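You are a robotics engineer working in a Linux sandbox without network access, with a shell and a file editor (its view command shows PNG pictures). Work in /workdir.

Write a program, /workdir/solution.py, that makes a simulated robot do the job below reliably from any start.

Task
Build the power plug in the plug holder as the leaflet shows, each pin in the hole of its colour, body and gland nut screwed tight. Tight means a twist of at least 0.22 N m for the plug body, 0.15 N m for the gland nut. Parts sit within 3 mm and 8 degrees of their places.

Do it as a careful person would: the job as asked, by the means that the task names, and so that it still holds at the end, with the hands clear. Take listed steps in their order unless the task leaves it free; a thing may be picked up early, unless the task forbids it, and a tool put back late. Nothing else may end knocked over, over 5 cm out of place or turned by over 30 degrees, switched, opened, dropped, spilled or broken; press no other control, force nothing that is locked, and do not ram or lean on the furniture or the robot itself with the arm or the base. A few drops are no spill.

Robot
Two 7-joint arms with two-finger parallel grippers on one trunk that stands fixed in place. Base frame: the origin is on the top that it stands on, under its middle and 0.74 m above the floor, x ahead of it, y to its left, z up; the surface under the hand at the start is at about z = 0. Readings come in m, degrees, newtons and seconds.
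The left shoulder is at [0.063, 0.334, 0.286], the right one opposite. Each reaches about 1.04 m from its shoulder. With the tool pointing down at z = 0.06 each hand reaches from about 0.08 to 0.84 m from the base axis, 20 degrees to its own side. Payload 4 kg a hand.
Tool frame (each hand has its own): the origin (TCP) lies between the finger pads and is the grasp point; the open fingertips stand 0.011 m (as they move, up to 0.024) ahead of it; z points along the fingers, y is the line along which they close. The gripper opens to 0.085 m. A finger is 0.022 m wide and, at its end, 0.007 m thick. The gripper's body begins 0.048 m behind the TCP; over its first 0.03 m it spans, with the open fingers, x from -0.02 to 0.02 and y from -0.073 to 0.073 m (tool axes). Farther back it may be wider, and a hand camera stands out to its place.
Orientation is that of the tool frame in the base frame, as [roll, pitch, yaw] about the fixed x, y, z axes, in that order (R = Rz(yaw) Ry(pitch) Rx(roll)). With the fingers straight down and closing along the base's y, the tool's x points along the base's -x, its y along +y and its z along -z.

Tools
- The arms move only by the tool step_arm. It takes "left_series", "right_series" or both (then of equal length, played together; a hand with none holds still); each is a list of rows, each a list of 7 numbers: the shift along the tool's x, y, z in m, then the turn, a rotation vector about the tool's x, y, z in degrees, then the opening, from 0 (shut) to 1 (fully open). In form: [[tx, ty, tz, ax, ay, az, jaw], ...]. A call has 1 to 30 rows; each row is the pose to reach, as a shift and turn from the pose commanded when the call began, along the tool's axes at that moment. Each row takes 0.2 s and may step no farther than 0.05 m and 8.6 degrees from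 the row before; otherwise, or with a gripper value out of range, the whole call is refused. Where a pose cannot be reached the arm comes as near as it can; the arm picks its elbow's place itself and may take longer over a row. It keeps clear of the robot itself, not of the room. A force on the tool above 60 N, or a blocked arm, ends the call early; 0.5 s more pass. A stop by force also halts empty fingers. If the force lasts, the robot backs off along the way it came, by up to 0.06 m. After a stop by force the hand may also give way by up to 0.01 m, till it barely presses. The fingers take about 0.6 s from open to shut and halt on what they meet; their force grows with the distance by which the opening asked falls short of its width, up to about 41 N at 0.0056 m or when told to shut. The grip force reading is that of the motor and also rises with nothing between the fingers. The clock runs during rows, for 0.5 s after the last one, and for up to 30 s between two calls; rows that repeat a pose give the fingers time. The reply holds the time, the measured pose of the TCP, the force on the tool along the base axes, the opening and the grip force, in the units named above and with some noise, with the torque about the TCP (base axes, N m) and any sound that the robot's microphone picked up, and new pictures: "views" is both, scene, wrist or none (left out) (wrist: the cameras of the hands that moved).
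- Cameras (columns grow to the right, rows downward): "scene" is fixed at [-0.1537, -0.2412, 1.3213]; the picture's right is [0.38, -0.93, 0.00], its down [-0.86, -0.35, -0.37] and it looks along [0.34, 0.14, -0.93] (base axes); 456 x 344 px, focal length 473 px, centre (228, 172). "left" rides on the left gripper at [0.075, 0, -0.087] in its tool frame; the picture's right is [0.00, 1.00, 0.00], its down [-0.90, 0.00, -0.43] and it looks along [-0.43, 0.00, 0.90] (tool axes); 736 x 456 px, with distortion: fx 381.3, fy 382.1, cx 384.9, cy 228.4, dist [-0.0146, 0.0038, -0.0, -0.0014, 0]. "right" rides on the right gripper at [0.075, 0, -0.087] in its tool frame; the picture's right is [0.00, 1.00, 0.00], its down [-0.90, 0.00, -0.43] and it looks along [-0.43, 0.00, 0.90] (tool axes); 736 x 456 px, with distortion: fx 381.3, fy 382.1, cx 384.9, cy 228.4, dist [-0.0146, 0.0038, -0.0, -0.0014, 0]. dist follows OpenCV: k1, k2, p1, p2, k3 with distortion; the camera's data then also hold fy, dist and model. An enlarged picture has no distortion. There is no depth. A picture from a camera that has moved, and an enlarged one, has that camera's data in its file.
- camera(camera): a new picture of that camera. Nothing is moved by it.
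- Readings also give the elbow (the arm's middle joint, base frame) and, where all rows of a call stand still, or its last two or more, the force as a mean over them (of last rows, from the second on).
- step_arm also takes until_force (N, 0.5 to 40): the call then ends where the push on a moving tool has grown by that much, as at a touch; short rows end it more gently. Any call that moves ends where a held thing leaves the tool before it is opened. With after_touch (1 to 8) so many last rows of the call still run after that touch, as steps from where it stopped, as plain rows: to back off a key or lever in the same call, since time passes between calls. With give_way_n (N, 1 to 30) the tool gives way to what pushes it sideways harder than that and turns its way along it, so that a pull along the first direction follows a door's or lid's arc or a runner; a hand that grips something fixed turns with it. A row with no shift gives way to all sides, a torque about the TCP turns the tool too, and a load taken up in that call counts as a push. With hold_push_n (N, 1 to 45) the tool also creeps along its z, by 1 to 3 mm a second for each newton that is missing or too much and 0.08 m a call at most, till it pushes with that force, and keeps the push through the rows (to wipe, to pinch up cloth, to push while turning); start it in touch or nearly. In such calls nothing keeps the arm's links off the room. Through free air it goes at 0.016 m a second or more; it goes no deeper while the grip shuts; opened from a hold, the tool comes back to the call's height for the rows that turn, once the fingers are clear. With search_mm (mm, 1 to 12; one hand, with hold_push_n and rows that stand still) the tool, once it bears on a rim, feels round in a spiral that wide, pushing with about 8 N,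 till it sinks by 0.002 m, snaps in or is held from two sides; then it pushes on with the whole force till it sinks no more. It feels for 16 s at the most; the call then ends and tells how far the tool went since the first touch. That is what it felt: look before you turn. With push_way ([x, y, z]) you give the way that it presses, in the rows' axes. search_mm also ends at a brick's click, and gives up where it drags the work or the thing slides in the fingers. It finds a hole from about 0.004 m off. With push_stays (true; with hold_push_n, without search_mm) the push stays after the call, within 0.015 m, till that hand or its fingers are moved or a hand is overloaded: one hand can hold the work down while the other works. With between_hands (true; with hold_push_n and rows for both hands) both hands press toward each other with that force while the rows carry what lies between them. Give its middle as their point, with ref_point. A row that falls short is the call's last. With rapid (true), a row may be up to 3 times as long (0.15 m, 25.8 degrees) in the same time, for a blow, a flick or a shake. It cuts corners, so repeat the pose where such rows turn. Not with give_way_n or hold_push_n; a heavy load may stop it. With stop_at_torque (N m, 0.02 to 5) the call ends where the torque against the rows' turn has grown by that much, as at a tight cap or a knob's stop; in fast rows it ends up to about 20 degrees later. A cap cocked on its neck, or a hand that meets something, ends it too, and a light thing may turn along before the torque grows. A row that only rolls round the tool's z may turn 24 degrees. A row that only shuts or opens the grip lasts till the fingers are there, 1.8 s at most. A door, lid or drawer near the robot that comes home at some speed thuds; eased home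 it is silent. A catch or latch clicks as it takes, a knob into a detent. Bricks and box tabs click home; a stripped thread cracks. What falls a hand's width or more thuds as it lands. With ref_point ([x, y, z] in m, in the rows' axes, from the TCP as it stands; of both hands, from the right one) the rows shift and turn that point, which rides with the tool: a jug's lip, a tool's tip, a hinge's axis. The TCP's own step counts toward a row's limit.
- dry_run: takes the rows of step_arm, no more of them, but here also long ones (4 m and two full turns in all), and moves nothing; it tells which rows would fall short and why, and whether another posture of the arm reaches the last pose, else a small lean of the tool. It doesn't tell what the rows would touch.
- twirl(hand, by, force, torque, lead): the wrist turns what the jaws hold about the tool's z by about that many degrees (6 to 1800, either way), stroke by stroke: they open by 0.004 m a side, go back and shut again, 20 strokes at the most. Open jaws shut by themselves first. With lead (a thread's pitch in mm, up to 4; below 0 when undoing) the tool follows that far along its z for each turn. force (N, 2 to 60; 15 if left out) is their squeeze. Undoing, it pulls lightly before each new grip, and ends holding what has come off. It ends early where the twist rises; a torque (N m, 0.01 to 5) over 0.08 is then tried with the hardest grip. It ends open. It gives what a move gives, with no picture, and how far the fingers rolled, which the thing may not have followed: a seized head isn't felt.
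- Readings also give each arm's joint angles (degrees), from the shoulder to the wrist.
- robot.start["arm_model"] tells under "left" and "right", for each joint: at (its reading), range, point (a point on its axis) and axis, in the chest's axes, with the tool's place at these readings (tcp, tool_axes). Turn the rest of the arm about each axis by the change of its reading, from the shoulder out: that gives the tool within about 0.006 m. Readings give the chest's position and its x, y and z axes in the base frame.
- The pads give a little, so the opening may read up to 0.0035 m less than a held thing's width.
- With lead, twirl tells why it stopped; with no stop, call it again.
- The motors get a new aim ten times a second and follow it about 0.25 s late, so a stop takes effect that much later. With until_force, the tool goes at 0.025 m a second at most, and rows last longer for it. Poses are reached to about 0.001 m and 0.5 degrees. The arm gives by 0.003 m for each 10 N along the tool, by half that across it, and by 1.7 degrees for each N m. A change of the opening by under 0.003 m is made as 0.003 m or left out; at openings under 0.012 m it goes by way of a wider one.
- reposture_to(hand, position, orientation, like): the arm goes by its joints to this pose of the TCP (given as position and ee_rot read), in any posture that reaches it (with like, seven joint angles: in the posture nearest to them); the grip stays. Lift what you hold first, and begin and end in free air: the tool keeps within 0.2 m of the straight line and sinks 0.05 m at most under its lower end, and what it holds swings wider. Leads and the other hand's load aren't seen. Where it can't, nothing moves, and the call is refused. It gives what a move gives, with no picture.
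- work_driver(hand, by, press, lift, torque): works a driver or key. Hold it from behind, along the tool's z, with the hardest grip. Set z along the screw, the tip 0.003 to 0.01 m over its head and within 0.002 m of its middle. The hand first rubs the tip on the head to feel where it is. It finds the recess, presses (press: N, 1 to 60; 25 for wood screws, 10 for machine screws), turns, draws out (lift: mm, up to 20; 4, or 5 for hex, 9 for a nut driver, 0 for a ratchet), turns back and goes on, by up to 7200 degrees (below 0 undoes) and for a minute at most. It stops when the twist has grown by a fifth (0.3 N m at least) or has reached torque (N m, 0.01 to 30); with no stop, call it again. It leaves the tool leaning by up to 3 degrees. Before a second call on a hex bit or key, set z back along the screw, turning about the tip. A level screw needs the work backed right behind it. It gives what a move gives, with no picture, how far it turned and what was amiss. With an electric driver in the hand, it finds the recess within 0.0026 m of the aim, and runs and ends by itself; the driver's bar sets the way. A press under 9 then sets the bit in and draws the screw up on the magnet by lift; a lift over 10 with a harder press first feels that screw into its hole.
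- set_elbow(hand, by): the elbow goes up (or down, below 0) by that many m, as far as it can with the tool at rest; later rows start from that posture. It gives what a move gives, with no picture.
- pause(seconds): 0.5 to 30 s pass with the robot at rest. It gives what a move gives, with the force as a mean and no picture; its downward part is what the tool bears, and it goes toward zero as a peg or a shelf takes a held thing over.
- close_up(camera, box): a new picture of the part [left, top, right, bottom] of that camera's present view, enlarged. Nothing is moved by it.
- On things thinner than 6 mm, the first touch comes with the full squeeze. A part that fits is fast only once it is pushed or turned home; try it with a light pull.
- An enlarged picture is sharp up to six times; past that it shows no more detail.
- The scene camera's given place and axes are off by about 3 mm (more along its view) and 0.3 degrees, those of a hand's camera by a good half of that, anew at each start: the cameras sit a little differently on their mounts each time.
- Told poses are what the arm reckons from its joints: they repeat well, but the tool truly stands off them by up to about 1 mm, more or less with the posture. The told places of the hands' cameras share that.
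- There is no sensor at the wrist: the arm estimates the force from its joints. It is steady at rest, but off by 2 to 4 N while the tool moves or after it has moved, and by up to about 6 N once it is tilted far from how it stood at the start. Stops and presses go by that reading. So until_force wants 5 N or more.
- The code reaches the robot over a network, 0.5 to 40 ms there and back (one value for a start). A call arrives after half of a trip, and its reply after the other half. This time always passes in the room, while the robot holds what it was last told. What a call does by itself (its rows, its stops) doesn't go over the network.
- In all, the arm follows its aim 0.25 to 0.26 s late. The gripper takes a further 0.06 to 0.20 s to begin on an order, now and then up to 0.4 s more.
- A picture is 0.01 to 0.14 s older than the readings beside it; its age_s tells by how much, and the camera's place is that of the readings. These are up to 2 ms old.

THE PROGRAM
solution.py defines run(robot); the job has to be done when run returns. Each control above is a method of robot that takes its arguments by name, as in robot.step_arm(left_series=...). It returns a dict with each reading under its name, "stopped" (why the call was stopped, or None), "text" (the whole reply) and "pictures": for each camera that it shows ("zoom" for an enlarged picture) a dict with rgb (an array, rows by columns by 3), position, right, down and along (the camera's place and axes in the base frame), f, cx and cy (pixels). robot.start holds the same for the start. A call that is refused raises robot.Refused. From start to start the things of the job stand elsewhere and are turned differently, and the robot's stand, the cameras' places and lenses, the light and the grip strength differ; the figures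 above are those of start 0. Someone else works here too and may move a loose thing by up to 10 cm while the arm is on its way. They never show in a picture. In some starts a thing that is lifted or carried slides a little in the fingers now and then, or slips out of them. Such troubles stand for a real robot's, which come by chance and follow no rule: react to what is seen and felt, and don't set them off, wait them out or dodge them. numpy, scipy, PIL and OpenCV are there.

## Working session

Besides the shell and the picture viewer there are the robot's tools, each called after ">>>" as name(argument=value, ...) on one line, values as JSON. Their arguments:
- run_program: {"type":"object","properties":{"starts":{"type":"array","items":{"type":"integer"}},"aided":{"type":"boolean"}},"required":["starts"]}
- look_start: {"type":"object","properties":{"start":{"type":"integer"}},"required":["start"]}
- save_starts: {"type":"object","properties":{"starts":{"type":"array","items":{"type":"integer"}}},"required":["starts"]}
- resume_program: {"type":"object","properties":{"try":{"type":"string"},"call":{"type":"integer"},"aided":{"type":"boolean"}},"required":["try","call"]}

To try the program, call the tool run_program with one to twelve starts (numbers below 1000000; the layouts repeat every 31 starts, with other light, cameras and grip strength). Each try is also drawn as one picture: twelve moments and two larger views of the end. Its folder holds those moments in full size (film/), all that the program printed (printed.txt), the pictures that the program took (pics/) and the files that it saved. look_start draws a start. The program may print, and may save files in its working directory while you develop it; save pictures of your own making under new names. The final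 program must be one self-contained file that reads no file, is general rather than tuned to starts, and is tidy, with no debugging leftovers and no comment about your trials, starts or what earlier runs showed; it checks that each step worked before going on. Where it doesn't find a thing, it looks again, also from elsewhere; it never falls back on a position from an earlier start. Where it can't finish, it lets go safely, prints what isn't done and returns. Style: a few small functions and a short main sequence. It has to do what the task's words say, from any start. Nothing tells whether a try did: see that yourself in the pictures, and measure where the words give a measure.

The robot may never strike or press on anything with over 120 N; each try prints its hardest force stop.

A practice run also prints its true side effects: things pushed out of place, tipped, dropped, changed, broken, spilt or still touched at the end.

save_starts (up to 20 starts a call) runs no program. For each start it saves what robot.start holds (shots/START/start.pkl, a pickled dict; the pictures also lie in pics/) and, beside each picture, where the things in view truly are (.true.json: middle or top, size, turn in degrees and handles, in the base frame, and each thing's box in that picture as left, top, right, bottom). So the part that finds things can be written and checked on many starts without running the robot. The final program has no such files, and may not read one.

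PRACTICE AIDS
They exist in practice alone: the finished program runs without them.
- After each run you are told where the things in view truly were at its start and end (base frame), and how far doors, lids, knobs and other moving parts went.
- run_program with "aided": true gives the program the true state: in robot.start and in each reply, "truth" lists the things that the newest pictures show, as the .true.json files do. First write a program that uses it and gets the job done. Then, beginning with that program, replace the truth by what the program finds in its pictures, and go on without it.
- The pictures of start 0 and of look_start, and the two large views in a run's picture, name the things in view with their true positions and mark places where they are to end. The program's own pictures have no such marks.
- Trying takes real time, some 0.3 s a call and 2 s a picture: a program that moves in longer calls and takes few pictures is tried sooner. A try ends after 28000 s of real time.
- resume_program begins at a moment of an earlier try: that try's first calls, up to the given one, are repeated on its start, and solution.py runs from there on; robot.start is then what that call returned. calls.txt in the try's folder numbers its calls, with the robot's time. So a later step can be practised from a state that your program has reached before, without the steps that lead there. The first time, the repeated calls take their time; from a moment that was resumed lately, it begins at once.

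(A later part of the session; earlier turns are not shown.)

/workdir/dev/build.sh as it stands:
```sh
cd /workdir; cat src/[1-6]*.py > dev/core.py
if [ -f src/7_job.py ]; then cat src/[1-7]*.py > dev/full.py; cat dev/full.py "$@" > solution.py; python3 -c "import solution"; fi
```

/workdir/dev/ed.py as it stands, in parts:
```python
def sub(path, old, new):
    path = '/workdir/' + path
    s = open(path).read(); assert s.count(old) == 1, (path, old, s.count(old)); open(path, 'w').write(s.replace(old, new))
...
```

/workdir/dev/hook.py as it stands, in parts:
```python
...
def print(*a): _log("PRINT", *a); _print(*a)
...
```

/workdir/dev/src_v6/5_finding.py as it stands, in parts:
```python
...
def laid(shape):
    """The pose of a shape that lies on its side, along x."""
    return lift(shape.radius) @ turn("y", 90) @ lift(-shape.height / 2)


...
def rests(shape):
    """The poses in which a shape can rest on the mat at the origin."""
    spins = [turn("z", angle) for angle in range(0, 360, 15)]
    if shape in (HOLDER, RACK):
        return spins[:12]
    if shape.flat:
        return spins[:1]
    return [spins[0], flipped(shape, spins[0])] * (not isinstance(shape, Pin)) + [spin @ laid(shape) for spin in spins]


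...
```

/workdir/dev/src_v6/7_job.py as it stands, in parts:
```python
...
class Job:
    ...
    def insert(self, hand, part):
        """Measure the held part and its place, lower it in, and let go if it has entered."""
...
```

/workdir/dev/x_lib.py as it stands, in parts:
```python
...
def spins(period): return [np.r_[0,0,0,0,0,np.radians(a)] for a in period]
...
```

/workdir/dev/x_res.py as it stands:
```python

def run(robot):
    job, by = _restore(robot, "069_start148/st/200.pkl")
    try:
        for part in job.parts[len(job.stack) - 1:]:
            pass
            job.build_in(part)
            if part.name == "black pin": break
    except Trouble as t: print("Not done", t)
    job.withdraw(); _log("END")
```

```bash
cd /workdir; cat dev/l.sh dev/res.sh dev/off.py dev/drop.py dev/drop2.py dev/exp.py dev/ed.py
```

```text
# usage: l.sh run from-pattern lines
grep -A${3:-30} -m1 "$2" /workdir/runs/$1/log.txt | sed 's/\[0\.[0-9]*, 0\.[0-9]*, 0\.[0-9, .]*\]/[..]/g' | cut -c1-${4:-240}
# usage: res.sh run call [last part]
cd /workdir; cat > dev/x_res.py <<F

def run(robot):
    job, by = _restore(robot, "$1/st/$2.pkl")
    try:
        for part in job.parts[len(job.stack) - 1:]:
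            $4
            job.build_in(part)
            if part.name == "$3": break
    except Trouble as t: print("Not done", t)
    job.withdraw(); _log("END")
F
sh dev/build.sh dev/hook.py dev/x_res.py
import sys, gzip, pickle; sys.path.insert(0, '/workdir/dev')
from full import *
np.set_printoptions(suppress=True, linewidth=200, precision=2)
class R:
    class Refused(Exception): pass
def restore(run, call):
    d = pickle.load(gzip.open(f'/workdir/runs/{run}/st/{call}.pkl')); r = R()
    r.start = {**pickle.load(open(f'/workdir/shots/{int(run.split("start")[1]) % 31}/start.pkl', 'rb')), **d["start"]}
    job = Job(r); by = {t.name: t for t in job.bench.things}
    for n, v in d["things"].items(): vars(by[n]).update(v)
    job.stack = [by[n] for n in d["stack"]]; vars(job.bench).update(d["bench"]); job.bench.chart()
    for h, v in zip(job.hands, d["hands"]): vars(h).update(v); h.held = by.get(v["held"])
    return job, by
def say(w): return w and f"{w.hand.side} lean {lean_of(w.poses[0]):.0f} yaw {yaw_of(w.poses[0]):.0f} cost {w.cost:.2f} at {w.poses[0][:3,3]*1000}"
import json, glob, os
def pics(run, a, b):
    out = []
    for f in sorted(glob.glob(f'/workdir/runs/{run}/pics/*t.png'), key=lambda f: int(os.path.basename(f).split('_')[0])):
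        if a <= int(os.path.basename(f).split('_')[0]) <= b:
            j = json.load(open(f[:-3] + 'json')); j['rgb'] = cv2.imread(f)[:, :, ::-1]
            out.append(View(j, frame(j['position'], Rotation.from_matrix(np.array([j['right'], j['down'], j['along']]).T).as_matrix())))
    return out

# ======== practice only: let go of a part in mid-carry, to exercise the recovery
_D = dict(plan=None, carried=0)
_step0 = Hand.step
def _step(h, poses, **o):
    if _D["plan"] is None:
        rng = np.random.default_rng(int(abs(sum(h.robot.start["right_joint angles"])) * 1000) + int(h.robot.start["pictures"]["scene"]["rgb"].sum()) + SEED)
        _D["plan"] = {t.name: rng.uniform(0.04, 0.26) for t in h.bench.things if rng.random() < (P_PIN if "pin" in t.name else P_OTHER)}
    if not h.held: _D["carried"] = 0
    elif not o and h.held.name in _D["plan"]:
        run_ = _D["carried"] + np.cumsum(np.linalg.norm(np.diff(np.array([h.aim, *poses])[:, :3, 3], axis=0), axis=1)); _D["carried"] = run_[-1]
        k = int(np.searchsorted(run_, _D["plan"][h.held.name]))
        if k < len(poses):
            del _D["plan"][h.held.name]; poses = poses[:k + 2]; part = h.held
            rows = [[*c[:3, 3], *rotvec(c), min(1, (part.width + 0.012) / 0.085) if i >= k - 1 else 0] for i, c in enumerate(inv(h.aim) @ poses)]
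            h.aim = poses[-1]; _log("DROP", part.name, (poses[k][:3, 3] * 1000).round())
            h.robot.step_arm(views="none", **{f"{h.side}_series": rows}); h.robot.pause(seconds=2)
            return h.call("pause", seconds=0.5)
    return _step0(h, poses, **o)
Hand.step = _step
_bi = Job.build_in
def _bi2(j, part):
    try: _bi(j, part)
    except Trouble:
        _log("LOST", part.name, _true(part.name))
        if not part.is_pin: raise
        for h in j.hands:
            if h.held: j.set_down(h, part)
Job.build_in = _bi2
def print(*a): _log("PRINT", *a)

# ======== practice only: let go of a part over the plug, to exercise the recovery
_D2 = dict(plan=None)
_ins0 = Job.insert
def _ins(j, h, part):
    if _D2["plan"] is None:
        rng = np.random.default_rng(int(h.robot.start["pictures"]["scene"]["rgb"].sum()) + SEED)
        _D2["plan"] = {t.name: (rng.uniform(0.003, 0.028), rng.uniform(0, 360)) for t in j.parts if rng.random() < (Q_PIN if t.is_pin else Q_OTHER)}
    if part.name not in _D2["plan"]: return _ins0(j, h, part)
    r, a = _D2["plan"].pop(part.name)
    h.move(frame(carry(turn("z", a), (r, 0, 0))) @ h.way.poses[1], step=0.02)
    _log("DROP", part.name, f"{1000 * r:.0f} mm off the plug")
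    h.robot.step_arm(views="none", **{f"{h.side}_series": 3 * [[0, 0, 0, 0, 0, 0, min(1, (part.width + 0.012) / 0.085)]]}); h.robot.pause(seconds=2)
    h.call("pause", seconds=0.5)
Job.insert = _ins
SEED, P_PIN, P_OTHER, Q_PIN, Q_OTHER = 5, 0.35, 0.3, 0, 0
def sub(path, old, new):
    path = '/workdir/' + path
    s = open(path).read(); assert s.count(old) == 1, (path, old, s.count(old)); open(path, 'w').write(s.replace(old, new))
def between(path, start, end, new):
    path = '/workdir/' + path
    s = open(path).read(); assert s.count(start) == 1, (path, start, s.count(start)); a = s.index(start); b = s.index(end, a + len(start)); open(path, 'w').write(s[:a] + new + s[b:])
J, H, F, R, V, S, G = (f'src/{n}.py' for n in ('7_job', '6_hand', '5_finding', '4_room', '3_vision', '2_shapes', '1_geometry'))
```

```bash
cd /workdir; sh dev/l.sh 073_start153 "DROP retainer" 42 200; echo; sh dev/l.sh 073_start161 "DROP blue" 70 200 | grep -v travel
```

```text
 564.2 #340 DROP retainer [167. 220. 143.]
 570.3 #343 insert TROUBLE the retainer slipped out of the fingers o85 [0.81] [-0.3  0.3  0.  -0.  -0.  -1. ]
 570.3 #343 PRINT Trying again: the retainer slipped out of the fingers.
 585.3 #347    travel right JOINTS  15.0s [ 82.  42.   2.  76.  -1.  63. -92.] off [ 0.  1. -1.  0.]
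 586.3 #349 sight_stack o86 [0.75] [ 0.7 -1.   0.6 -0.2  0.1 -0.1] [0.7s]
 586.3 #350 check TROUBLE the retainer doesn't show in its place o87 [..] [  3.   -0.1 -15.8   0.   -0.8   0. ]
 586.3 #350 PRINT Trying again: the retainer doesn't show in its place.
 586.3 #350 STATE inspect retainer
 588.6 #351    travel right glide  2.3s [ 66.  44.  -7.  61. -10.  80. -70.] off [ -4. -10.   6.  -4.]
 589.6 #353 sight retainer False o88 [..] [ 24.8  -0.2 -12.6   0.1  -0.9   0. ] [139.6 225.7 111.2] yaw 0.0 tilt 0 true [374. 218.  24.] yaw -86 tilt 90 [10.7s]
 602.5 #354    travel right glide  12.9s [  76.   27.    7.   92.  -18.   53. -121.] off [ 8. 12. -7.  6.]
 603.5 #356 sight retainer False o89 [..] [ 6.7  0.5 -1.8 -0.3 -0.7 -0. ] [139.6 225.7 111.2] yaw 0.0 tilt 0 true [374. 218.  24.] yaw -86 tilt 90 [11.7s]
 617.4 #357    travel right glide  13.9s [ 66.  44.  -7.  60. -10.  81. -69.] off [ -5. -10.   7.  -4.]
 618.4 #359 sight retainer False o90 [..] [ 25.1  -0.2 -12.7   0.1  -0.9   0. ] [139.6 225.7 111.2] yaw 0.0 tilt 0 true [374. 218.  24.] yaw -86 tilt 90 [10.5s]
 618.4 #359 STATE find_again retainer
 631.1 #360    travel right glide  12.7s [ 97.  27.  -0.  61.  24.  86. -78.] off [-3. -5.  2. -1.]
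 636.7 #363    travel right glide  4.6s [ 49.  39. -42.  48.   1.  94.  78.] off [-12. -31.  20. -10.]
 642.8 #366    travel right glide  5.1s [ 14. -33. -11. 117.   4.  73. -25.] off [-8. -3. -4.  6.]
 650.0 #370    travel right glide  6.2s [ 69.  -8.  19. 104. -17. 100. 129.] off [30. 25.  2. -5.]
 657.9 #374    travel right glide  6.9s [ 94.  45.  38.  33.  -2.  99. -68.] off [ 10.  37. -27.  10.]
 665.3 #378    travel right glide  6.4s [ 63.  27. -12.  62. -19.  98. 105.] off [ -9. -17.   7.  -5.]
 681.5 #386    travel left JOINTS  15.2s [  1. -41.  -9. 118.  17.  94. -66.] off [-3. -0. -0.  3.]
 685.9 #389    travel left glide  3.4s [ 29.   8. -53.  91.  32.  82. -86.] off [-44. -50.   7.  -6.]
 690.3 #392    travel left glide  3.3s [  3. -21.  -7. 112.  21.  80. -72.] off [-36. -20.  -9.  16.]
 702.1 #399    travel right JOINTS  10.8s [  1. -42. -10. 118.  17.  94. -66.] off [-3. -0. -1.  3.]
 703.1 #401 search 10 retainer [ 431. -121.    6.] tilt 0; true [374. 218.  24.] yaw -86 tilt 90  [[-0.1, -0.6, -1.3], [-2.4, 0.6, 0.7]] [7.1s]
 703.1 #401 STATE inspect retainer
 722.5 #403    travel right glide  19.4s [ 35.  35. -16. 103.  30.  53.  51.] off [ -7. -11.   7.  -6.]
 723.5 #405 sight retainer False o101 [..] [ 0.9  3.1 -0.1  0.2 -3.   0.5] [ 430.9 -121.     6. ] yaw -3.8 tilt 0 true [374. 218.  24.] yaw -86 tilt 90 [2.4s]
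 727.7 #406    travel right glide  4.2s [ 27.  28. -24. 120.  44.  38.  76.] off [-0. -1.  0. -0.]
 728.7 #408 sight retainer False o102 [..] [-1.4  0.5 -0.2 -0.1 -0.9  0.3] [ 430.9 -121.     6. ] yaw -3.8 tilt 0 true [374. 218.  24.] yaw -86 tilt 90 [1.7s]
 732.2 #409    travel right glide  3.5s [ 34.  35. -17. 104.  30.  52.  51.] off [ -8. -11.   7.  -6.]
 733.2 #411 sight retainer False o103 [..] [ 0.9  3.1 -0.1  0.2 -3.1  0.5] [ 430.9 -121.     6. ] yaw -3.8 tilt 0 true [374. 218.  24.] yaw -86 tilt 90 [1.9s]
 733.2 #411 STATE find_again retainer
 740.0 #412    travel right glide  6.8s [ 37.  -2.  -7.  98.  19.  66. -50.] off [-7. -7. -0. -0.]
 745.0 #415    travel right glide  4.0s [  5.  20.  -6.  72. -22.  96. 108.] off [-4. -6.  2. -2.]
 750.1 #418    travel right glide  4.1s [ -0. -35. -14. 116.  -3.  73. -13.] off [-23.  -6. -11.  18.]
 757.1 #422    travel right glide  6.0s [ 57.  -8.   9. 104. -18. 100. 131.] off [17. 15.  1. -3.]
 764.4 #426    travel right glide  6.3s [ 91.  44.  27.  32.   5.  99. -72.] off [  7.  26. -19.   6.]
 771.8 #430    travel right glide  6.4s [ 58.  28. -21.  62. -15.  97. 102.] off [-14. -27.  11.  -9.]
 787.7 #438    travel left JOINTS  14.9s [  2. -42.  -9. 118.  17.  94. -66.] off [-3. -0. -1.  2.]
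 792.2 #441    travel left glide  3.5s [ 29.   8. -53.  91.  32.  82. -87.] off [-44. -50.   7.  -7.]
 796.8 #444    travel left glide  3.6s [  3. -20.  -7. 112.  21.  80. -72.] off [-36. -20.  -9.  16.]

 344.6 #205 DROP blue pin [ 88.  -9. 224.]
 350.8 #208 PRINT Trying again: the blue pin slipped out of the fingers.
 350.8 #208 STATE find_again blue pin
 394.2 #231 search 6 blue pin [465. -63.   7.] tilt 90; true [72. -3.  5.] yaw 124 tilt 86  [[1.4, 0.9, -1.8], [-1.5, -0.0, -2.3]] [6.0s]
 394.2 #231 STATE inspect blue pin
 408.5 #234 sight blue pin True o63 [..] [ 0.  -6.1 -2.7 -3.1 -3.6  0. ] [461.2 -68.    6.7] yaw -11.9 tilt 86 true [72. -3.  5.] yaw 124 tilt 86 [1.1s]
 411.5 #237 sight blue pin True o64 [..] [ 0.   1.3 -0.5 -4.7 -3.2  0. ] [462.  -65.4  15.3] yaw -7.8 tilt 71 true [72. -3.  5.] yaw 124 tilt 86 [1.1s]
 414.5 #240 sight blue pin True o65 [..] [-0.  -1.7  3.   0.4 -2.8 -0. ] [464.8 -67.6   6.3] yaw -9.6 tilt 82 true [72. -3.  5.] yaw 124 tilt 86 [1.2s]
 414.5 #240 STATE find_again blue pin
 483.0 #275 search 8 blue pin [71. -3.  7.] tilt 90; true [72. -3.  5.] yaw 124 tilt 86  [[1.4, 0.9, -1.8], [-1.4, -0.0, -2.3]] [7.3s]
 483.0 #275 STATE inspect blue pin
 499.3 #278 sight blue pin True o74 [..] [-2.2 -1.1 -2.   1.5 -4.1 -0. ] [73.4 -3.9  8.9] yaw 120.4 tilt 86 true [72. -3.  5.] yaw 124 tilt 86 [1.0s]
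 499.3 #278 plan blue pin None [0.1s]
 503.5 #281 search 1   [[1.4, 0.9, -1.8], [-1.4, -0.0, -2.3]] [0.2s]
 503.5 #281 plan blue pin None [0.1s]
 503.5 #281 STATE draw blue pin
 521.9 #286    step_arm STOP stopped in row 11 (left hand): until_force [0.8 1.1 1.1] z 0.029 []
 528.4 #289 draw blue pin from [73. -4.  9.] left lean -30 yaw 0 cost 2.14 at [106.8   74.83  43.98] [5.4s]
 528.4 #289 STATE find_again blue pin
 581.7 #316 search 7 blue pin [ 325. -429.    7.] tilt 90; true [71. -3.  5.] yaw 124 tilt 87  [[1.4, 0.9, -1.8], [-1.4, -0.0, -2.3]] [7.4s]
 581.7 #316 STATE inspect blue pin
 600.3 #320 sight blue pin False o83 [..] [ -1.  -17.9  -3.5  -0.5  -1.   -0. ] [ 325.1 -428.8    6.7] yaw -178.1 tilt 90 true [71. -3.  5.] yaw 124 tilt 87 [1.1s]
 628.5 #327 sight blue pin False o84 [..] [ -0.7 -18.5  -1.8   1.4  -3.   -0. ] [ 325.1 -428.8    6.7] yaw -178.1 tilt 90 true [71. -3.  5.] yaw 124 tilt 87 [1.1s]
 640.2 #331 sight blue pin False o85 [..] [-0.   2.   2.6  3.1 -0.4  0. ] [ 325.1 -428.8    6.7] yaw -178.1 tilt 90 true [71. -3.  5.] yaw 124 tilt 87 [1.0s]
 640.2 #331 STATE find_again blue pin
 710.8 #365 search 7 blue pin [472. 418.   7.] tilt 90; true [71. -3.  5.] yaw 124 tilt 87  [[1.4, 0.9, -1.8], [-1.4, -0.0, -2.3]] [6.4s]
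 710.8 #365 STATE inspect blue pin
 737.8 #374 sight blue pin False o93 [..] [ -0.    1.3 -16.4  -3.4   0.5  -0. ] [471.6 418.3   6.7] yaw 5.7 tilt 90 true [71. -3.  5.] yaw 124 tilt 87 [1.0s]
 741.5 #377 sight blue pin False o94 [..] [  0.1   5.1 -16.6  -4.8   0.6  -0. ] [471.6 418.3   6.7] yaw 5.7 tilt 90 true [71. -3.  5.] yaw 124 tilt 87 [1.1s]
 745.0 #380 sight blue pin False o95 [..] [  0.1   5.2 -16.7  -5.3   0.4  -0. ] [471.6 418.3   6.7] yaw 5.7 tilt 90 true [71. -3.  5.] yaw 124 tilt 87 [1.1s]
```

```bash
cd /workdir; for r in 064 065 066 068 069; do for d in runs/${r}_start*; do n=$(grep -c "DROP" $d/log.txt); s=$(grep "PRINT" $d/log.txt | grep -c "slipped"); p=$(grep -c "PRINT" $d/log.txt); echo -n "$(basename $d):$n/$s/$p "; done; echo; done; cat runs/06[689]_start*/log.txt | grep PRINT | sed 's/.*PRINT//' | sort | uniq -c | sort -rn
```

```text
064_start113:0/0/1 
065_start110:0/0/17 
066_start114:0/0/0 066_start115:0/0/0 066_start116:0/2/2 066_start117:0/0/0 066_start118:0/1/11 066_start119:0/0/0 066_start120:0/0/0 066_start121:0/0/0 066_start122:0/1/1 066_start123:0/3/3 066_start124:0/3/3 066_start125:0/1/1 
068_start126:0/0/1 068_start127:0/0/0 068_start128:0/0/0 068_start129:0/0/0 068_start130:0/0/0 068_start131:0/0/0 068_start132:0/0/0 068_start133:0/0/0 068_start134:0/0/0 068_start135:0/0/0 068_start136:0/0/0 068_start137:0/0/0 
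069_start138:0/0/0 069_start139:0/0/0 069_start140:0/1/1 069_start141:0/0/0 069_start142:0/0/0 069_start143:0/1/1 069_start144:0/0/0 069_start145:0/2/2 069_start146:0/1/1 069_start147:0/0/0 069_start148:0/2/10 069_start149:0/0/2 
      6  Trying again: there is no room to set the black pin down.
      5  Trying again: the body doesn't show in its place.
      3  Trying again: the nut slipped out of the fingers.
      3  Trying again: the body can't be found.
      3  Trying again: the blue pin slipped out of the fingers.
      3  Trying again: the black pin slipped out of the fingers.
      2  Trying again: the retainer slipped out of the fingers.
      2  Trying again: the grommet slipped out of the fingers.
      2  Trying again: the fingers missed the cage.
      2  Trying again: the brown pin slipped out of the fingers.
      1  While the left hand withdrew: there is no room to set the black pin down.
      1  Trying again: the shell slipped out of the fingers.
      1  Trying again: the carrier slipped out of the fingers.
      1  Trying again: the cage didn't go in.
      1  Trying again: the body slipped out of the fingers.
      1  Trying again: the body didn't go in.
      1  Not done: body, cage, grommet, nut, because the body could not be built in.
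      1  Not done: black pin, grey pin, blue pin, retainer, ring, body, cage, grommet, nut, because there is no room to set the black pin down.
```

```bash
cd /workdir/dev; python3 - <<'E'
from ed import *
sub(F, '''    if shape.flat:
        return spins[:1]
''', '''    if shape.flat:
        return spins[:1] + [spin @ laid(shape) for spin in spins[:12]]
''')
E
cd ..; sh dev/res.sh 073_start153 359 retainer pass
```

```text
(no output)
```

>>> resume_program(try="073_start153", call=359, aided=true)

```text
start 153: the program ran to its end; ended at 820 s after 85 calls; force stops 0; side effects: none; picture: runs/074_start153/film.png
truly, at the start (base frame, m): plug shell middle [0.262, 0.104, 0.032], turned -71.0 degrees; contact carrier middle [0.029, 0.428, 0.015], turned 154.0 degrees; green contact pin middle [0.13, -0.148, 0.049], turned -90.0 degrees; black contact pin middle [0.13, -0.186, 0.048], turned -90.0 degrees; grey contact pin middle [0.13, -0.072, 0.048], turned -90.0 degrees; blue contact pin middle [0.13, -0.11, 0.048], turned -90.0 degrees; pin retainer middle [0.248, 0.212, 0.006], turned 148.0 degrees; sealing ring middle [0.192, 0.39, 0.004], turned 159.0 degrees; clamping cage middle [0.221, -0.283, 0.012], turned 4.0 degrees; cable grommet middle [0.025, -0.105, 0.013], turned -125.0 degrees; plug body middle [0.238, 0.55, 0.03], turned 169.0 degrees; gland nut middle [0.228, -0.105, 0.017], turned -128.0 degrees; parts carton middle [0.505, -0.24, 0.075], turned -92.0 degrees; leaflet middle [0.505, 0.153, 0.133], turned -83.0 degrees
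truly, at the end (base frame, m): plug shell middle [0.139, 0.225, 0.042], turned -90.0 degrees; contact carrier middle [0.139, 0.224, 0.069], turned -91.0 degrees; green contact pin middle [0.125, 0.225, 0.062], turned 149.0 degrees; brown contact pin middle [0.135, 0.21, 0.063], turned -25.0 degrees; black contact pin middle [0.152, 0.215, 0.063], turned -121.0 degrees; grey contact pin middle [0.153, 0.233, 0.063], turned -165.0 degrees; blue contact pin middle [0.136, 0.239, 0.063], turned -120.0 degrees; pin retainer middle [0.14, 0.224, 0.092], turned -127.0 degrees; sealing ring middle [0.192, 0.39, 0.004], turned 159.0 degrees; clamping cage middle [0.221, -0.283, 0.012], turned 4.0 degrees; cable grommet middle [0.025, -0.105, 0.013], turned -125.0 degrees; plug body middle [0.238, 0.55, 0.03], turned 169.0 degrees; gland nut middle [0.228, -0.105, 0.017], turned -128.0 degrees
```

```bash
cd /workdir; sh dev/l.sh 074_start153 "" 90 200 | grep -v travel
```

```text
   0.0 #0   STATE build_in retainer
   0.0 #0   STATE find_again retainer
 642.7 #13  search 4 retainer [374. 216.  24.] tilt 90; true [374. 218.  24.] yaw -86 tilt 90  [[-0.1, -0.6, -1.3], [-2.3, 0.5, 0.7]] [2.4s]
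 642.7 #13  STATE inspect retainer
 656.6 #17  sight retainer True o5 [..] [ 0.1 -0.1  2.2  2.4  6.2  0. ] [374.2 218.5  24.7] yaw 94.5 tilt 90 true [374. 218.  24.] yaw -86 tilt 90 [2.8s]
 656.6 #17  plan retainer None [0.0s]
 665.6 #21  search 1   [[-0.1, -0.6, -1.3], [-2.3, 0.5, 0.7]] [0.3s]
 665.6 #21  plan retainer None [0.0s]
 665.6 #21  STATE draw retainer
 681.0 #25     step_arm STOP stopped in row 9 (right hand): until_force [ 0.  -2.   1.5] z 0.0728 []
 687.5 #28  draw retainer from [374. 218.  25.] right lean 0 yaw -240 cost -3.24 at [284.05 219.96  72.63] [7.3s]
 687.5 #28  STATE find_again retainer
 693.1 #32  search 1 retainer [351. 219.  24.] tilt 90; true [352. 217.  24.] yaw -90 tilt 90  [[-0.1, -0.6, -1.3], [-2.3, 0.5, 0.7]] [0.3s]
 693.1 #32  STATE inspect retainer
 700.0 #35  sight retainer True o8 [..] [ -0.7  -1.2  -1.1 -15.   -0.   -0. ] [351.8 217.3  25.2] yaw 90.3 tilt 90 true [352. 217.  24.] yaw -90 tilt 90 [3.0s]
 700.0 #35  plan retainer None [0.0s]
 700.0 #35  STATE draw retainer
 730.1 #41  draw retainer from [352. 217.  25.] right lean 0 yaw 0 cost -5.19 at [312.23 250.5   53.06] [12.0s]
 730.1 #41  STATE find_again retainer
 745.0 #49  search 2 retainer [356. 238.   6.] tilt 0; true [354. 238.   6.] yaw -8 tilt 180  [[-0.1, -0.6, -1.3], [-2.3, 0.5, 0.7]] [0.9s]
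 745.0 #49  STATE inspect retainer
 754.8 #53  sight retainer True o11 [..] [-0.   0.2  0.4  0.2  0.1  2.7] [354.1 238.6   7.4] yaw 28.3 tilt 0 true [354. 238.   6.] yaw -8 tilt 180 [2.8s]
 763.4 #56  sight retainer True o12 [..] [ 0.  -0.  -0.1 -0.   0.  -0.1] [354.3 239.4   7.4] yaw 28.3 tilt 0 true [354. 238.   6.] yaw -8 tilt 180 [2.8s]
 763.4 #56  plan retainer right lean -45 yaw -167 cost 0.78 at [344.42 237.06  26.49] [2.8s]
 774.2 #60  sight retainer True o13 [0.93] [-0.8  0.5 -0.5  0.4  0.4  0.1] [353.3 239.4   6.9] yaw 28.4 tilt 0 true [354. 238.   6.] yaw -8 tilt 180 [0.1s]
 776.2 #63  sight retainer True o14 [0.94] [ 0.1 -0.1  0.3 -0.1  0.2 -0. ] [353.5 239.3   7.2] yaw 28.4 tilt 0 true [354. 238.   6.] yaw -8 tilt 180 [0.1s]
 790.5 #71  sight_held retainer o15 [..] [ 4.5  0.1 -5.1  0.   1.5 -0.1] right lean -45 yaw -16 cost 0.41 at [149.49 222.45 111.81] 0.0484 [0.3s]
 790.5 #72  sight_stack o16 [0.71] [-1.1  0.9 -1.   0.2  0.   0. ] [0.8s]
 795.6 #74     let_go retainer part at [ 0.4  0.3  0.5  0.1 -0.1 -0.6] [ 1.1 -0.8  7.5]
 798.0 #76  insert o17 [0.83] [-0.3  0.3  0.  -0.  -0.  -0.6] [1.2s]
 811.0 #81  sight_stack o18 [0.68] [ 0.8 -1.1  1.4 -0.4  0.2  0. ] [0.7s]
 811.0 #82  check retainer True tint 1.00 absent ring 0.49 tint 0.01 o19 [..] [ 0.5  0.2 -0.3  0.  -0.7 -0.3] [ 0.6  0.2 -0.3  0.  -0.7 -0.3] true [140. 224.  92.] yaw 143 tilt 180 [1.4s]
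 820.0 #85  END
```

```bash
cd /workdir; ls runs/074_start153/pics | tr '\n' ' '; grep "sight retainer" runs/073_start153/log.txt | head -4 | cut -c1-200; ls runs/073_start153/pics | wc -l; cat dev/m.py
```

```text
405_zoom.json 405_zoom.png 408_right.json 408_right.png 411_right.json 411_right.png 414_right.json 414_right.png 418_right.json 418_right.png 423_zoom.json 423_zoom.png 427_right.json 427_right.png 439_right.json 439_right.png 442_zoom.json 442_zoom.png 454_right.json 454_right.png 457_right.json 457_right.png 461_zoom.json 461_zoom.png 465_zoom.json 465_zoom.png 469_zoom.json 469_zoom.png 472_zoom.json 472_zoom.png 480_zoom.json 480_zoom.png 481_zoom.json 481_zoom.png 491_zoom.json 491_zoom.png 492_zoom.json 492_zoom.png  530.0 #318 sight retainer True o79 [0.92, 0.93, 0.93, 0.93] [-0.1  0.   0.2 -0.   0.   1.6] [247.7 213.    6.9] yaw -14.5 tilt 0 true [248. 212.   6.] yaw 58 tilt 0 [0.5s]
 534.5 #321 sight retainer True o80 [0.92, 0.93, 0.93, 0.93] [ 0.  -0.   0.   0.  -0.  -0.3] [248.3 213.    7.1] yaw -14.5 tilt 0 true [248. 212.   6.] yaw 58 tilt 0 [0.6s]
 547.7 #326 sight retainer True o81 [0.93] [ 0.2 -0.7 -1.1 -0.   0.   0. ] [248.3 212.3   6. ] yaw -14.5 tilt 0 true [248. 212.   6.] yaw 58 tilt 0 [0.1s]
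 549.7 #329 sight retainer True o82 [0.93] [0.3 0.  0.2 0.  0.  0. ] [248.6 212.2   6.2] yaw -14.5 tilt 0 true [248. 212.   6.] yaw 58 tilt 0 [0.1s]
336
import sys,cv2,numpy as np
out,cols,w=sys.argv[1],int(sys.argv[2]),int(sys.argv[3])
ims=[]
for f in sys.argv[4:]:
    im=cv2.imread(f); h=int(w*454/736)
    s=min(w/im.shape[1],h/im.shape[0]); im=cv2.resize(im,None,fx=s,fy=s,interpolation=cv2.INTER_AREA)
    c=np.zeros((h,w,3),np.uint8); c[:min(h,im.shape[0]),:min(w,im.shape[1])]=im[:h,:w]
    cv2.putText(c,f.split('/')[-1][:-4],(5,16),0,0.5,(255,255,0),1); ims.append(c)
while len(ims)%cols: ims.append(np.zeros_like(ims[0]))
cv2.imwrite(out,np.vstack([np.hstack(ims[i:i+cols]) for i in range(0,len(ims),cols)]))
```

```bash
cd /workdir; python3 dev/m.py dev/a.png 2 560 runs/073_start153/o079*.jpg runs/073_start153/o080*.jpg runs/074_start153/pics/465_zoom.png runs/074_start153/pics/492_zoom.png
```

```text
(no output)
```

View /workdir/dev/a.png

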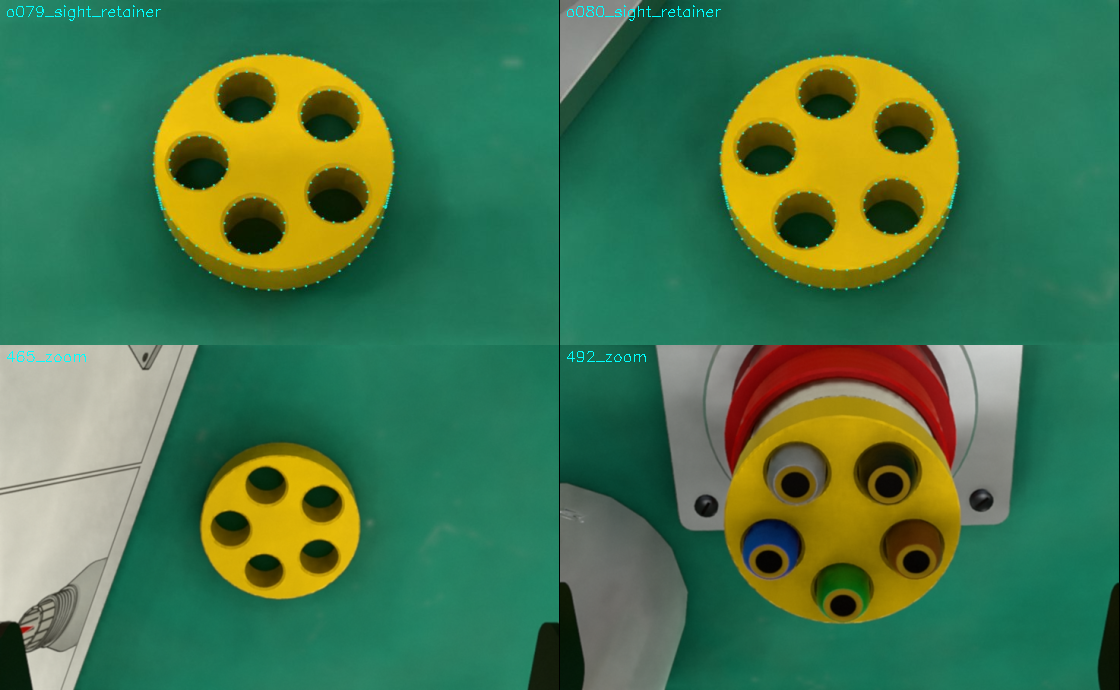

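```bash
cd /workdir; ls runs/073_start153/pics | grep zoom.png | sort -n | tr '\n' ' ' | cut -c1-900; python3 - <<'E'
import cv2, numpy as np, glob
for f in ['461','465','469','472']:
    im=cv2.imread(f'/workdir/runs/074_start153/pics/{f}_zoom.png'); print(f, im.shape)
E
grep -n "retainer" runs/073_start153/calls.txt | head -3; sed -n 355,380p runs/073_start153/calls.txt | cut -c1-100
```

```text
046_zoom.png 049_zoom.png 053_zoom.png 065_zoom.png 068_zoom.png 077_zoom.png 078_zoom.png 086_zoom.png 087_zoom.png 100_zoom.png 103_zoom.png 108_zoom.png 111_zoom.png 126_zoom.png 130_zoom.png 143_zoom.png 146_zoom.png 155_zoom.png 156_zoom.png 168_zoom.png 169_zoom.png 173_zoom.png 176_zoom.png 184_zoom.png 185_zoom.png 193_zoom.png 194_zoom.png 198_zoom.png 201_zoom.png 213_zoom.png 216_zoom.png 220_zoom.png 226_zoom.png 229_zoom.png 233_zoom.png 237_zoom.png 240_zoom.png 253_zoom.png 258_zoom.png 261_zoom.png 268_zoom.png 269_zoom.png 279_zoom.png 280_zoom.png 286_zoom.png 289_zoom.png 297_zoom.png 298_zoom.png 307_zoom.png 308_zoom.png 312_zoom.png 315_zoom.png 323_zoom.png 324_zoom.png 331_zoom.png 332_zoom.png 337_zoom.png 340_zoom.png 347_zoom.png 348_zoom.png 356_zoom.png 357_zoom.png 360_zoom.png 363_zoom.png 368_zoom.png 371_zoom.png 382_zoom.png 383_zoom.png 393_zoom.png 394
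461 (454, 736, 3)
465 (454, 736, 3)
469 (454, 736, 3)
472 (454, 736, 3)
355 603.5 s pause
356 603.5 s close_up
357 617.4 s step_arm
358 618.4 s pause
359 618.4 s close_up
360 631.1 s step_arm
361 632.1 s pause
362 632.1 s camera
363 636.7 s step_arm
364 637.7 s pause
365 637.7 s camera
366 642.8 s step_arm
367 643.8 s pause
368 643.8 s camera
369 647.1 s step_arm
370 650.0 s step_arm
371 651.0 s pause
372 651.0 s camera
373 654.8 s step_arm
374 657.9 s step_arm
375 658.9 s pause
376 658.9 s camera
377 662.4 s step_arm
378 665.3 s step_arm
379 666.3 s pause
380 666.3 s camera
```

```bash
cd /workdir; python3 - <<'E'
import cv2, numpy as np
a=[cv2.imread(f) for f in ('runs/073_start153/pics/368_zoom.png','runs/073_start153/pics/371_zoom.png','runs/074_start153/pics/469_zoom.png','runs/074_start153/pics/472_zoom.png')]
cv2.imwrite('dev/a.png', np.vstack([np.hstack(a[:2]),np.hstack(a[2:])]))
E
```

```text
(no output)
```

View /workdir/dev/a.png

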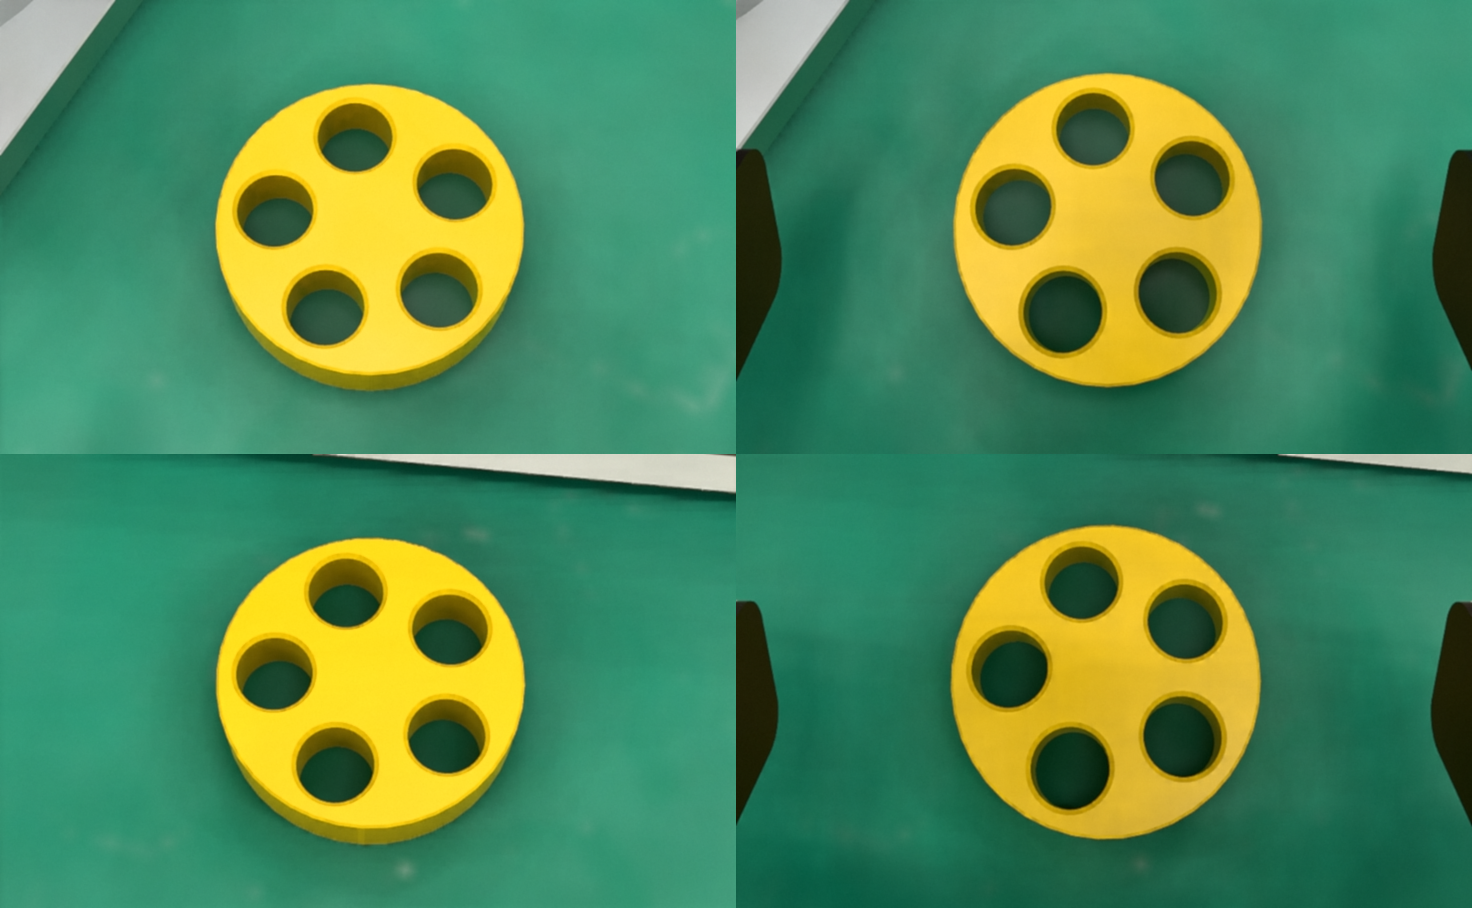

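```bash
cd /workdir; ls runs/073_start161/o07[4-9]* runs/073_start161/o08[0-3]*; ls runs/073_start161/st | sort -n | tr '\n' ' '; python3 - <<'E'
import sys; sys.path.insert(0,'/workdir/dev')
import glob,os
fs=sorted(glob.glob('/workdir/runs/073_start161/pics/*t.png'), key=lambda f:int(os.path.basename(f).split('_')[0]))
print([os.path.basename(f) for f in fs][5:45])
E
```

```text
runs/073_start161/o074_sight_blue_pin.jpg
runs/073_start161/o075_glance.jpg
runs/073_start161/o076_glance.jpg
runs/073_start161/o077_glance.jpg
runs/073_start161/o078_glance.jpg
runs/073_start161/o079_glance.jpg
runs/073_start161/o080_glance.jpg
runs/073_start161/o081_glance.jpg
runs/073_start161/o082_glance.jpg
runs/073_start161/o083_sight_blue_pin.jpg
32.pkl 65.pkl 97.pkl 121.pkl 144.pkl 171.pkl 194.pkl 208.pkl 231.pkl 240.pkl 275.pkl 281.pkl 289.pkl 316.pkl 331.pkl 365.pkl 380.pkl 414.pkl 443.pkl 446.pkl 453.pkl 486.pkl 489.pkl 496.pkl 523.pkl 533.pkl 557.pkl 570.pkl 607.pkl 610.pkl 615.pkl 654.pkl 700.pkl 720.pkl 724.pkl 751.pkl 826.pkl 848.pkl 852.pkl 887.pkl 901.pkl 930.pkl ['021_left.png', '026_left.png', '031_left.png', '036_left.png', '246_right.png', '249_right.png', '253_right.png', '258_right.png', '262_right.png', '266_right.png', '280_right.png', '285_right.png', '289_right.png', '293_right.png', '298_right.png', '302_right.png', '311_left.png', '314_left.png', '321_left.png', '335_left.png', '338_left.png', '341_left.png', '345_left.png', '350_left.png', '354_left.png', '358_left.png', '383_right.png', '387_right.png', '390_right.png', '394_right.png', '398_right.png', '402_right.png', '411_left.png', '437_left.png', '440_left.png', '446_left.png', '450_left.png', '454_left.png', '458_left.png', '462_left.png']
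```

```bash
cd /workdir; python3 dev/m.py dev/a.png 2 700 runs/073_start161/o074*.jpg runs/073_start161/pics/246_right.png runs/073_start161/pics/249_right.png runs/073_start161/pics/321_left.png;  sh dev/l.sh 073_start161 "#380 sight" 120 170 | grep -v travel | grep -v STATE | cut -c1-150 | head -60
```

```text
 745.0 #380 sight blue pin False o95 [..] [  0.1   5.2 -16.7  -5.3   0.4  -0. ] [471.6 418.3   6.7] yaw 5.7 tilt 90 true [71. -3.  5.] yaw 124 tilt 87
 813.8 #414 search 7 blue pin [514. 421.   7.] tilt 90; true [71. -3.  5.] yaw 124 tilt 87  [[1.7, 0.9, -2.4], [-1.4, -0.0, -2.3]] [6.1s]
 876.1 #443 search 8 blue pin [71. -2.  7.] tilt 90; true [71. -3.  5.] yaw 124 tilt 87  [[1.7, 0.9, -2.4], [-1.4, -0.0, -2.3]] [6.1s]
 890.2 #446 sight blue pin True o111 [..] [-1.9 -1.2 -1.7  2.1 -4.3 -0. ] [72.9 -3.3  9.2] yaw 119.8 tilt 85 true [71. -3.  5.] yaw 124 tilt 87 [1.0s]
 890.2 #446 plan blue pin None [0.1s]
 913.5 #453 draw blue pin from [73. -3.  9.] left lean -30 yaw 0 cost 2.33 at [115.1   59.77  44.63] [4.3s]
 978.1 #486 search 8 blue pin [71. -3.  7.] tilt 90; true [71. -3.  5.] yaw 124 tilt 87  [[1.8, 0.9, -2.4], [-1.4, -0.0, -2.3]] [6.5s]
 991.8 #489 sight blue pin True o120 [..] [-1.3 -1.  -0.7  1.8 -3.8 -0. ] [72.3 -3.2  8. ] yaw 120.1 tilt 86 true [71. -3.  5.] yaw 124 tilt 87 [0.9s]
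 991.8 #489 plan blue pin None [0.1s]
1015.6 #496 draw blue pin from [72. -3.  8.] left lean -30 yaw 0 cost 2.49 at [105.62  75.53  42.89] [4.8s]
1067.5 #523 search 6 blue pin [478. 386.   7.] tilt 90; true [71. -2.  5.] yaw 124 tilt 87  [[1.8, 0.9, -2.4], [-1.4, -0.0, -2.3]] [4.3s]
1098.5 #530 sight blue pin True o127 [..] [-0.1 -2.9  0.5  5.3 -2.9 -0. ] [479.2 382.9  11.2] yaw 9.2 tilt 75 true [71. -2.  5.] yaw 124 tilt 87 [0.8s
1102.0 #533 sight blue pin True o128 [..] [-0.1  0.4  0.4 -0.3 -0.8 -0. ] [479.5 383.3  11.4] yaw 9.6 tilt 74 true [71. -2.  5.] yaw 124 tilt 87 [0.9s
1102.0 #533 plan blue pin None [0.1s]
1102.0 #533 draw TROUBLE neither hand has room there 
1102.0 #533 PRINT Trying again: neither hand has room there.
1156.7 #557 search 5 blue pin [480. 375.   7.] tilt 90; true [71. -2.  5.] yaw 124 tilt 87  [[1.8, 0.9, -2.4], [-1.4, -0.0, -2.3]] [4.1s]
1182.4 #564 sight blue pin True o134 [..] [-0.1 10.2 -1.4  1.3 -3.5  0. ] [475.7 384.7   6.8] yaw 13.7 tilt 86 true [71. -2.  5.] yaw 124 tilt 87 [0.9
1185.9 #567 sight blue pin False o135 [..] [ -0.9  15.    5.7 -10.7  -2.4   0. ] [475.7 384.7   6.8] yaw 13.7 tilt 86 true [71. -2.  5.] yaw 124 tilt 
1189.7 #570 sight blue pin True o136 [..] [-0.2 -3.1  0.9  6.1 -1.3 -0. ] [477.2 382.   13.8] yaw 9.3 tilt 73 true [71. -2.  5.] yaw 124 tilt 87 [1.0s
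1272.1 #607 search 8 blue pin [70. -3.  7.] tilt 90; true [71. -2.  5.] yaw 124 tilt 87  [[1.8, 0.9, -2.4], [-1.4, -0.0, -2.3]] [8.0s]
1284.5 #610 sight blue pin True o145 [..] [ 0.1 -3.1 -2.   2.7  7.7  0. ] [73.7 -2.5 11.2] yaw 119.4 tilt 85 true [71. -2.  5.] yaw 124 tilt 87 [0.8s]
1284.5 #610 plan blue pin None [0.0s]
1301.4 #615 LOST blue pin true [71. -2.  5.] yaw 124 tilt 87
1303.1 #616 SHORT [ 14.3 -88.1   8.1  -0.1  -0.1   0.3] time: 1303.1 left_position: [0.0992, -0.0276, 0.0278] left_ee_rot: [180.0, -29.9, 179.7] left_
1315.8 #622 sight retainer True o146 [..] [ 0.1 -0.1  0.1  0.   0.   0.6] [308.7 334.7   6.4] yaw -13.8 tilt 0 true [309. 335.   6.] yaw -14 tilt 0 [0
1319.5 #625 sight retainer True o147 [..] [-0.  -0.   0.   0.  -0.   0.1] [308.8 334.8   6.3] yaw -13.8 tilt 0 true [309. 335.   6.] yaw -14 tilt 0 [0
1319.5 #625 plan retainer left lean -30 yaw 76 cost 1.08 at [309.91 339.12  26.62] [3.3s]
1327.2 #629 sight retainer True o148 [0.94] [ 0.4  0.2  0.3 -0.  -0.  -0. ] [309.2 334.9   6.6] yaw -13.8 tilt 0 true [309. 335.   6.] yaw -14 tilt 0 
1329.2 #632 sight retainer True o149 [0.94] [-0.1 -0.1  0.1  0.   0.  -0. ] [309.1 334.8   6.7] yaw -13.9 tilt 0 true [309. 335.   6.] yaw -14 tilt 0 
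1339.3 #639 sight_held retainer o150 [..] [ 0.4 -1.  -0.8  0.1  1.7 -0.2] left lean -30 yaw -18 cost 0.84 at [144.28 223.04 111.85] 0.0485 [0.2s]
1339.3 #640 sight_stack o151 [0.72] [ 0.2 -0.4  0.1 -0.  -0.1 -0.1] [0.5s]
1344.3 #642    step_arm STOP stopped in row 9 (left hand): until_force [0.6 0.6 0.2] z 0.1129 []
1344.3 #642    let_go retainer part at [ 0.2 -0.3  0.  -0.1  0.1 71.7] [0.6 0.6 0.2]
1346.3 #644 insert o152 [0.86] [ 0.  -0.   0.   0.   0.  -0.3] [0.8s]
1366.7 #653 sight_stack o153 [0.69] [-0.5  0.4  0.6  0.   0.1  0.1] [0.6s]
1366.7 #654 check retainer True tint 1.00 absent ring 0.44 tint 0.02 o154 [..] [ 0.1 -0.2 -0.  -0.1 -0.4 -0.1] [ 0.1 -0.2 -0.  -0.1 -0.4 -0.1] true [1
1385.6 #662 sight ring True o155 [0.92] [ 0.9 -0.3 -0.1 -0.1  0.1  0. ] [ 25.7 420.9   3.9] yaw 7.6 tilt 0 true [ 26. 422.   4.] yaw 85 tilt 0 [0.1s]
1385.6 #662 plan ring left lean -45 yaw 53 cost 1.11 at [ 11.74 446.83  27.71] [2.5s]
1394.8 #666 sight ring True o156 [0.92] [ 0.2  0.3 -0.4  0.  -0.  -0. ] [ 25.8 421.3   3.5] yaw 7.6 tilt 0 true [ 26. 422.   4.] yaw 85 tilt 0 [0.1s]
1396.9 #669 sight ring True o157 [0.92] [ 0.1  0.2  0.2 -0.  -0.  -0. ] [ 25.9 421.5   3.7] yaw 7.6 tilt 0 true [ 26. 422.   4.] yaw 85 tilt 0 [0.1s]
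```

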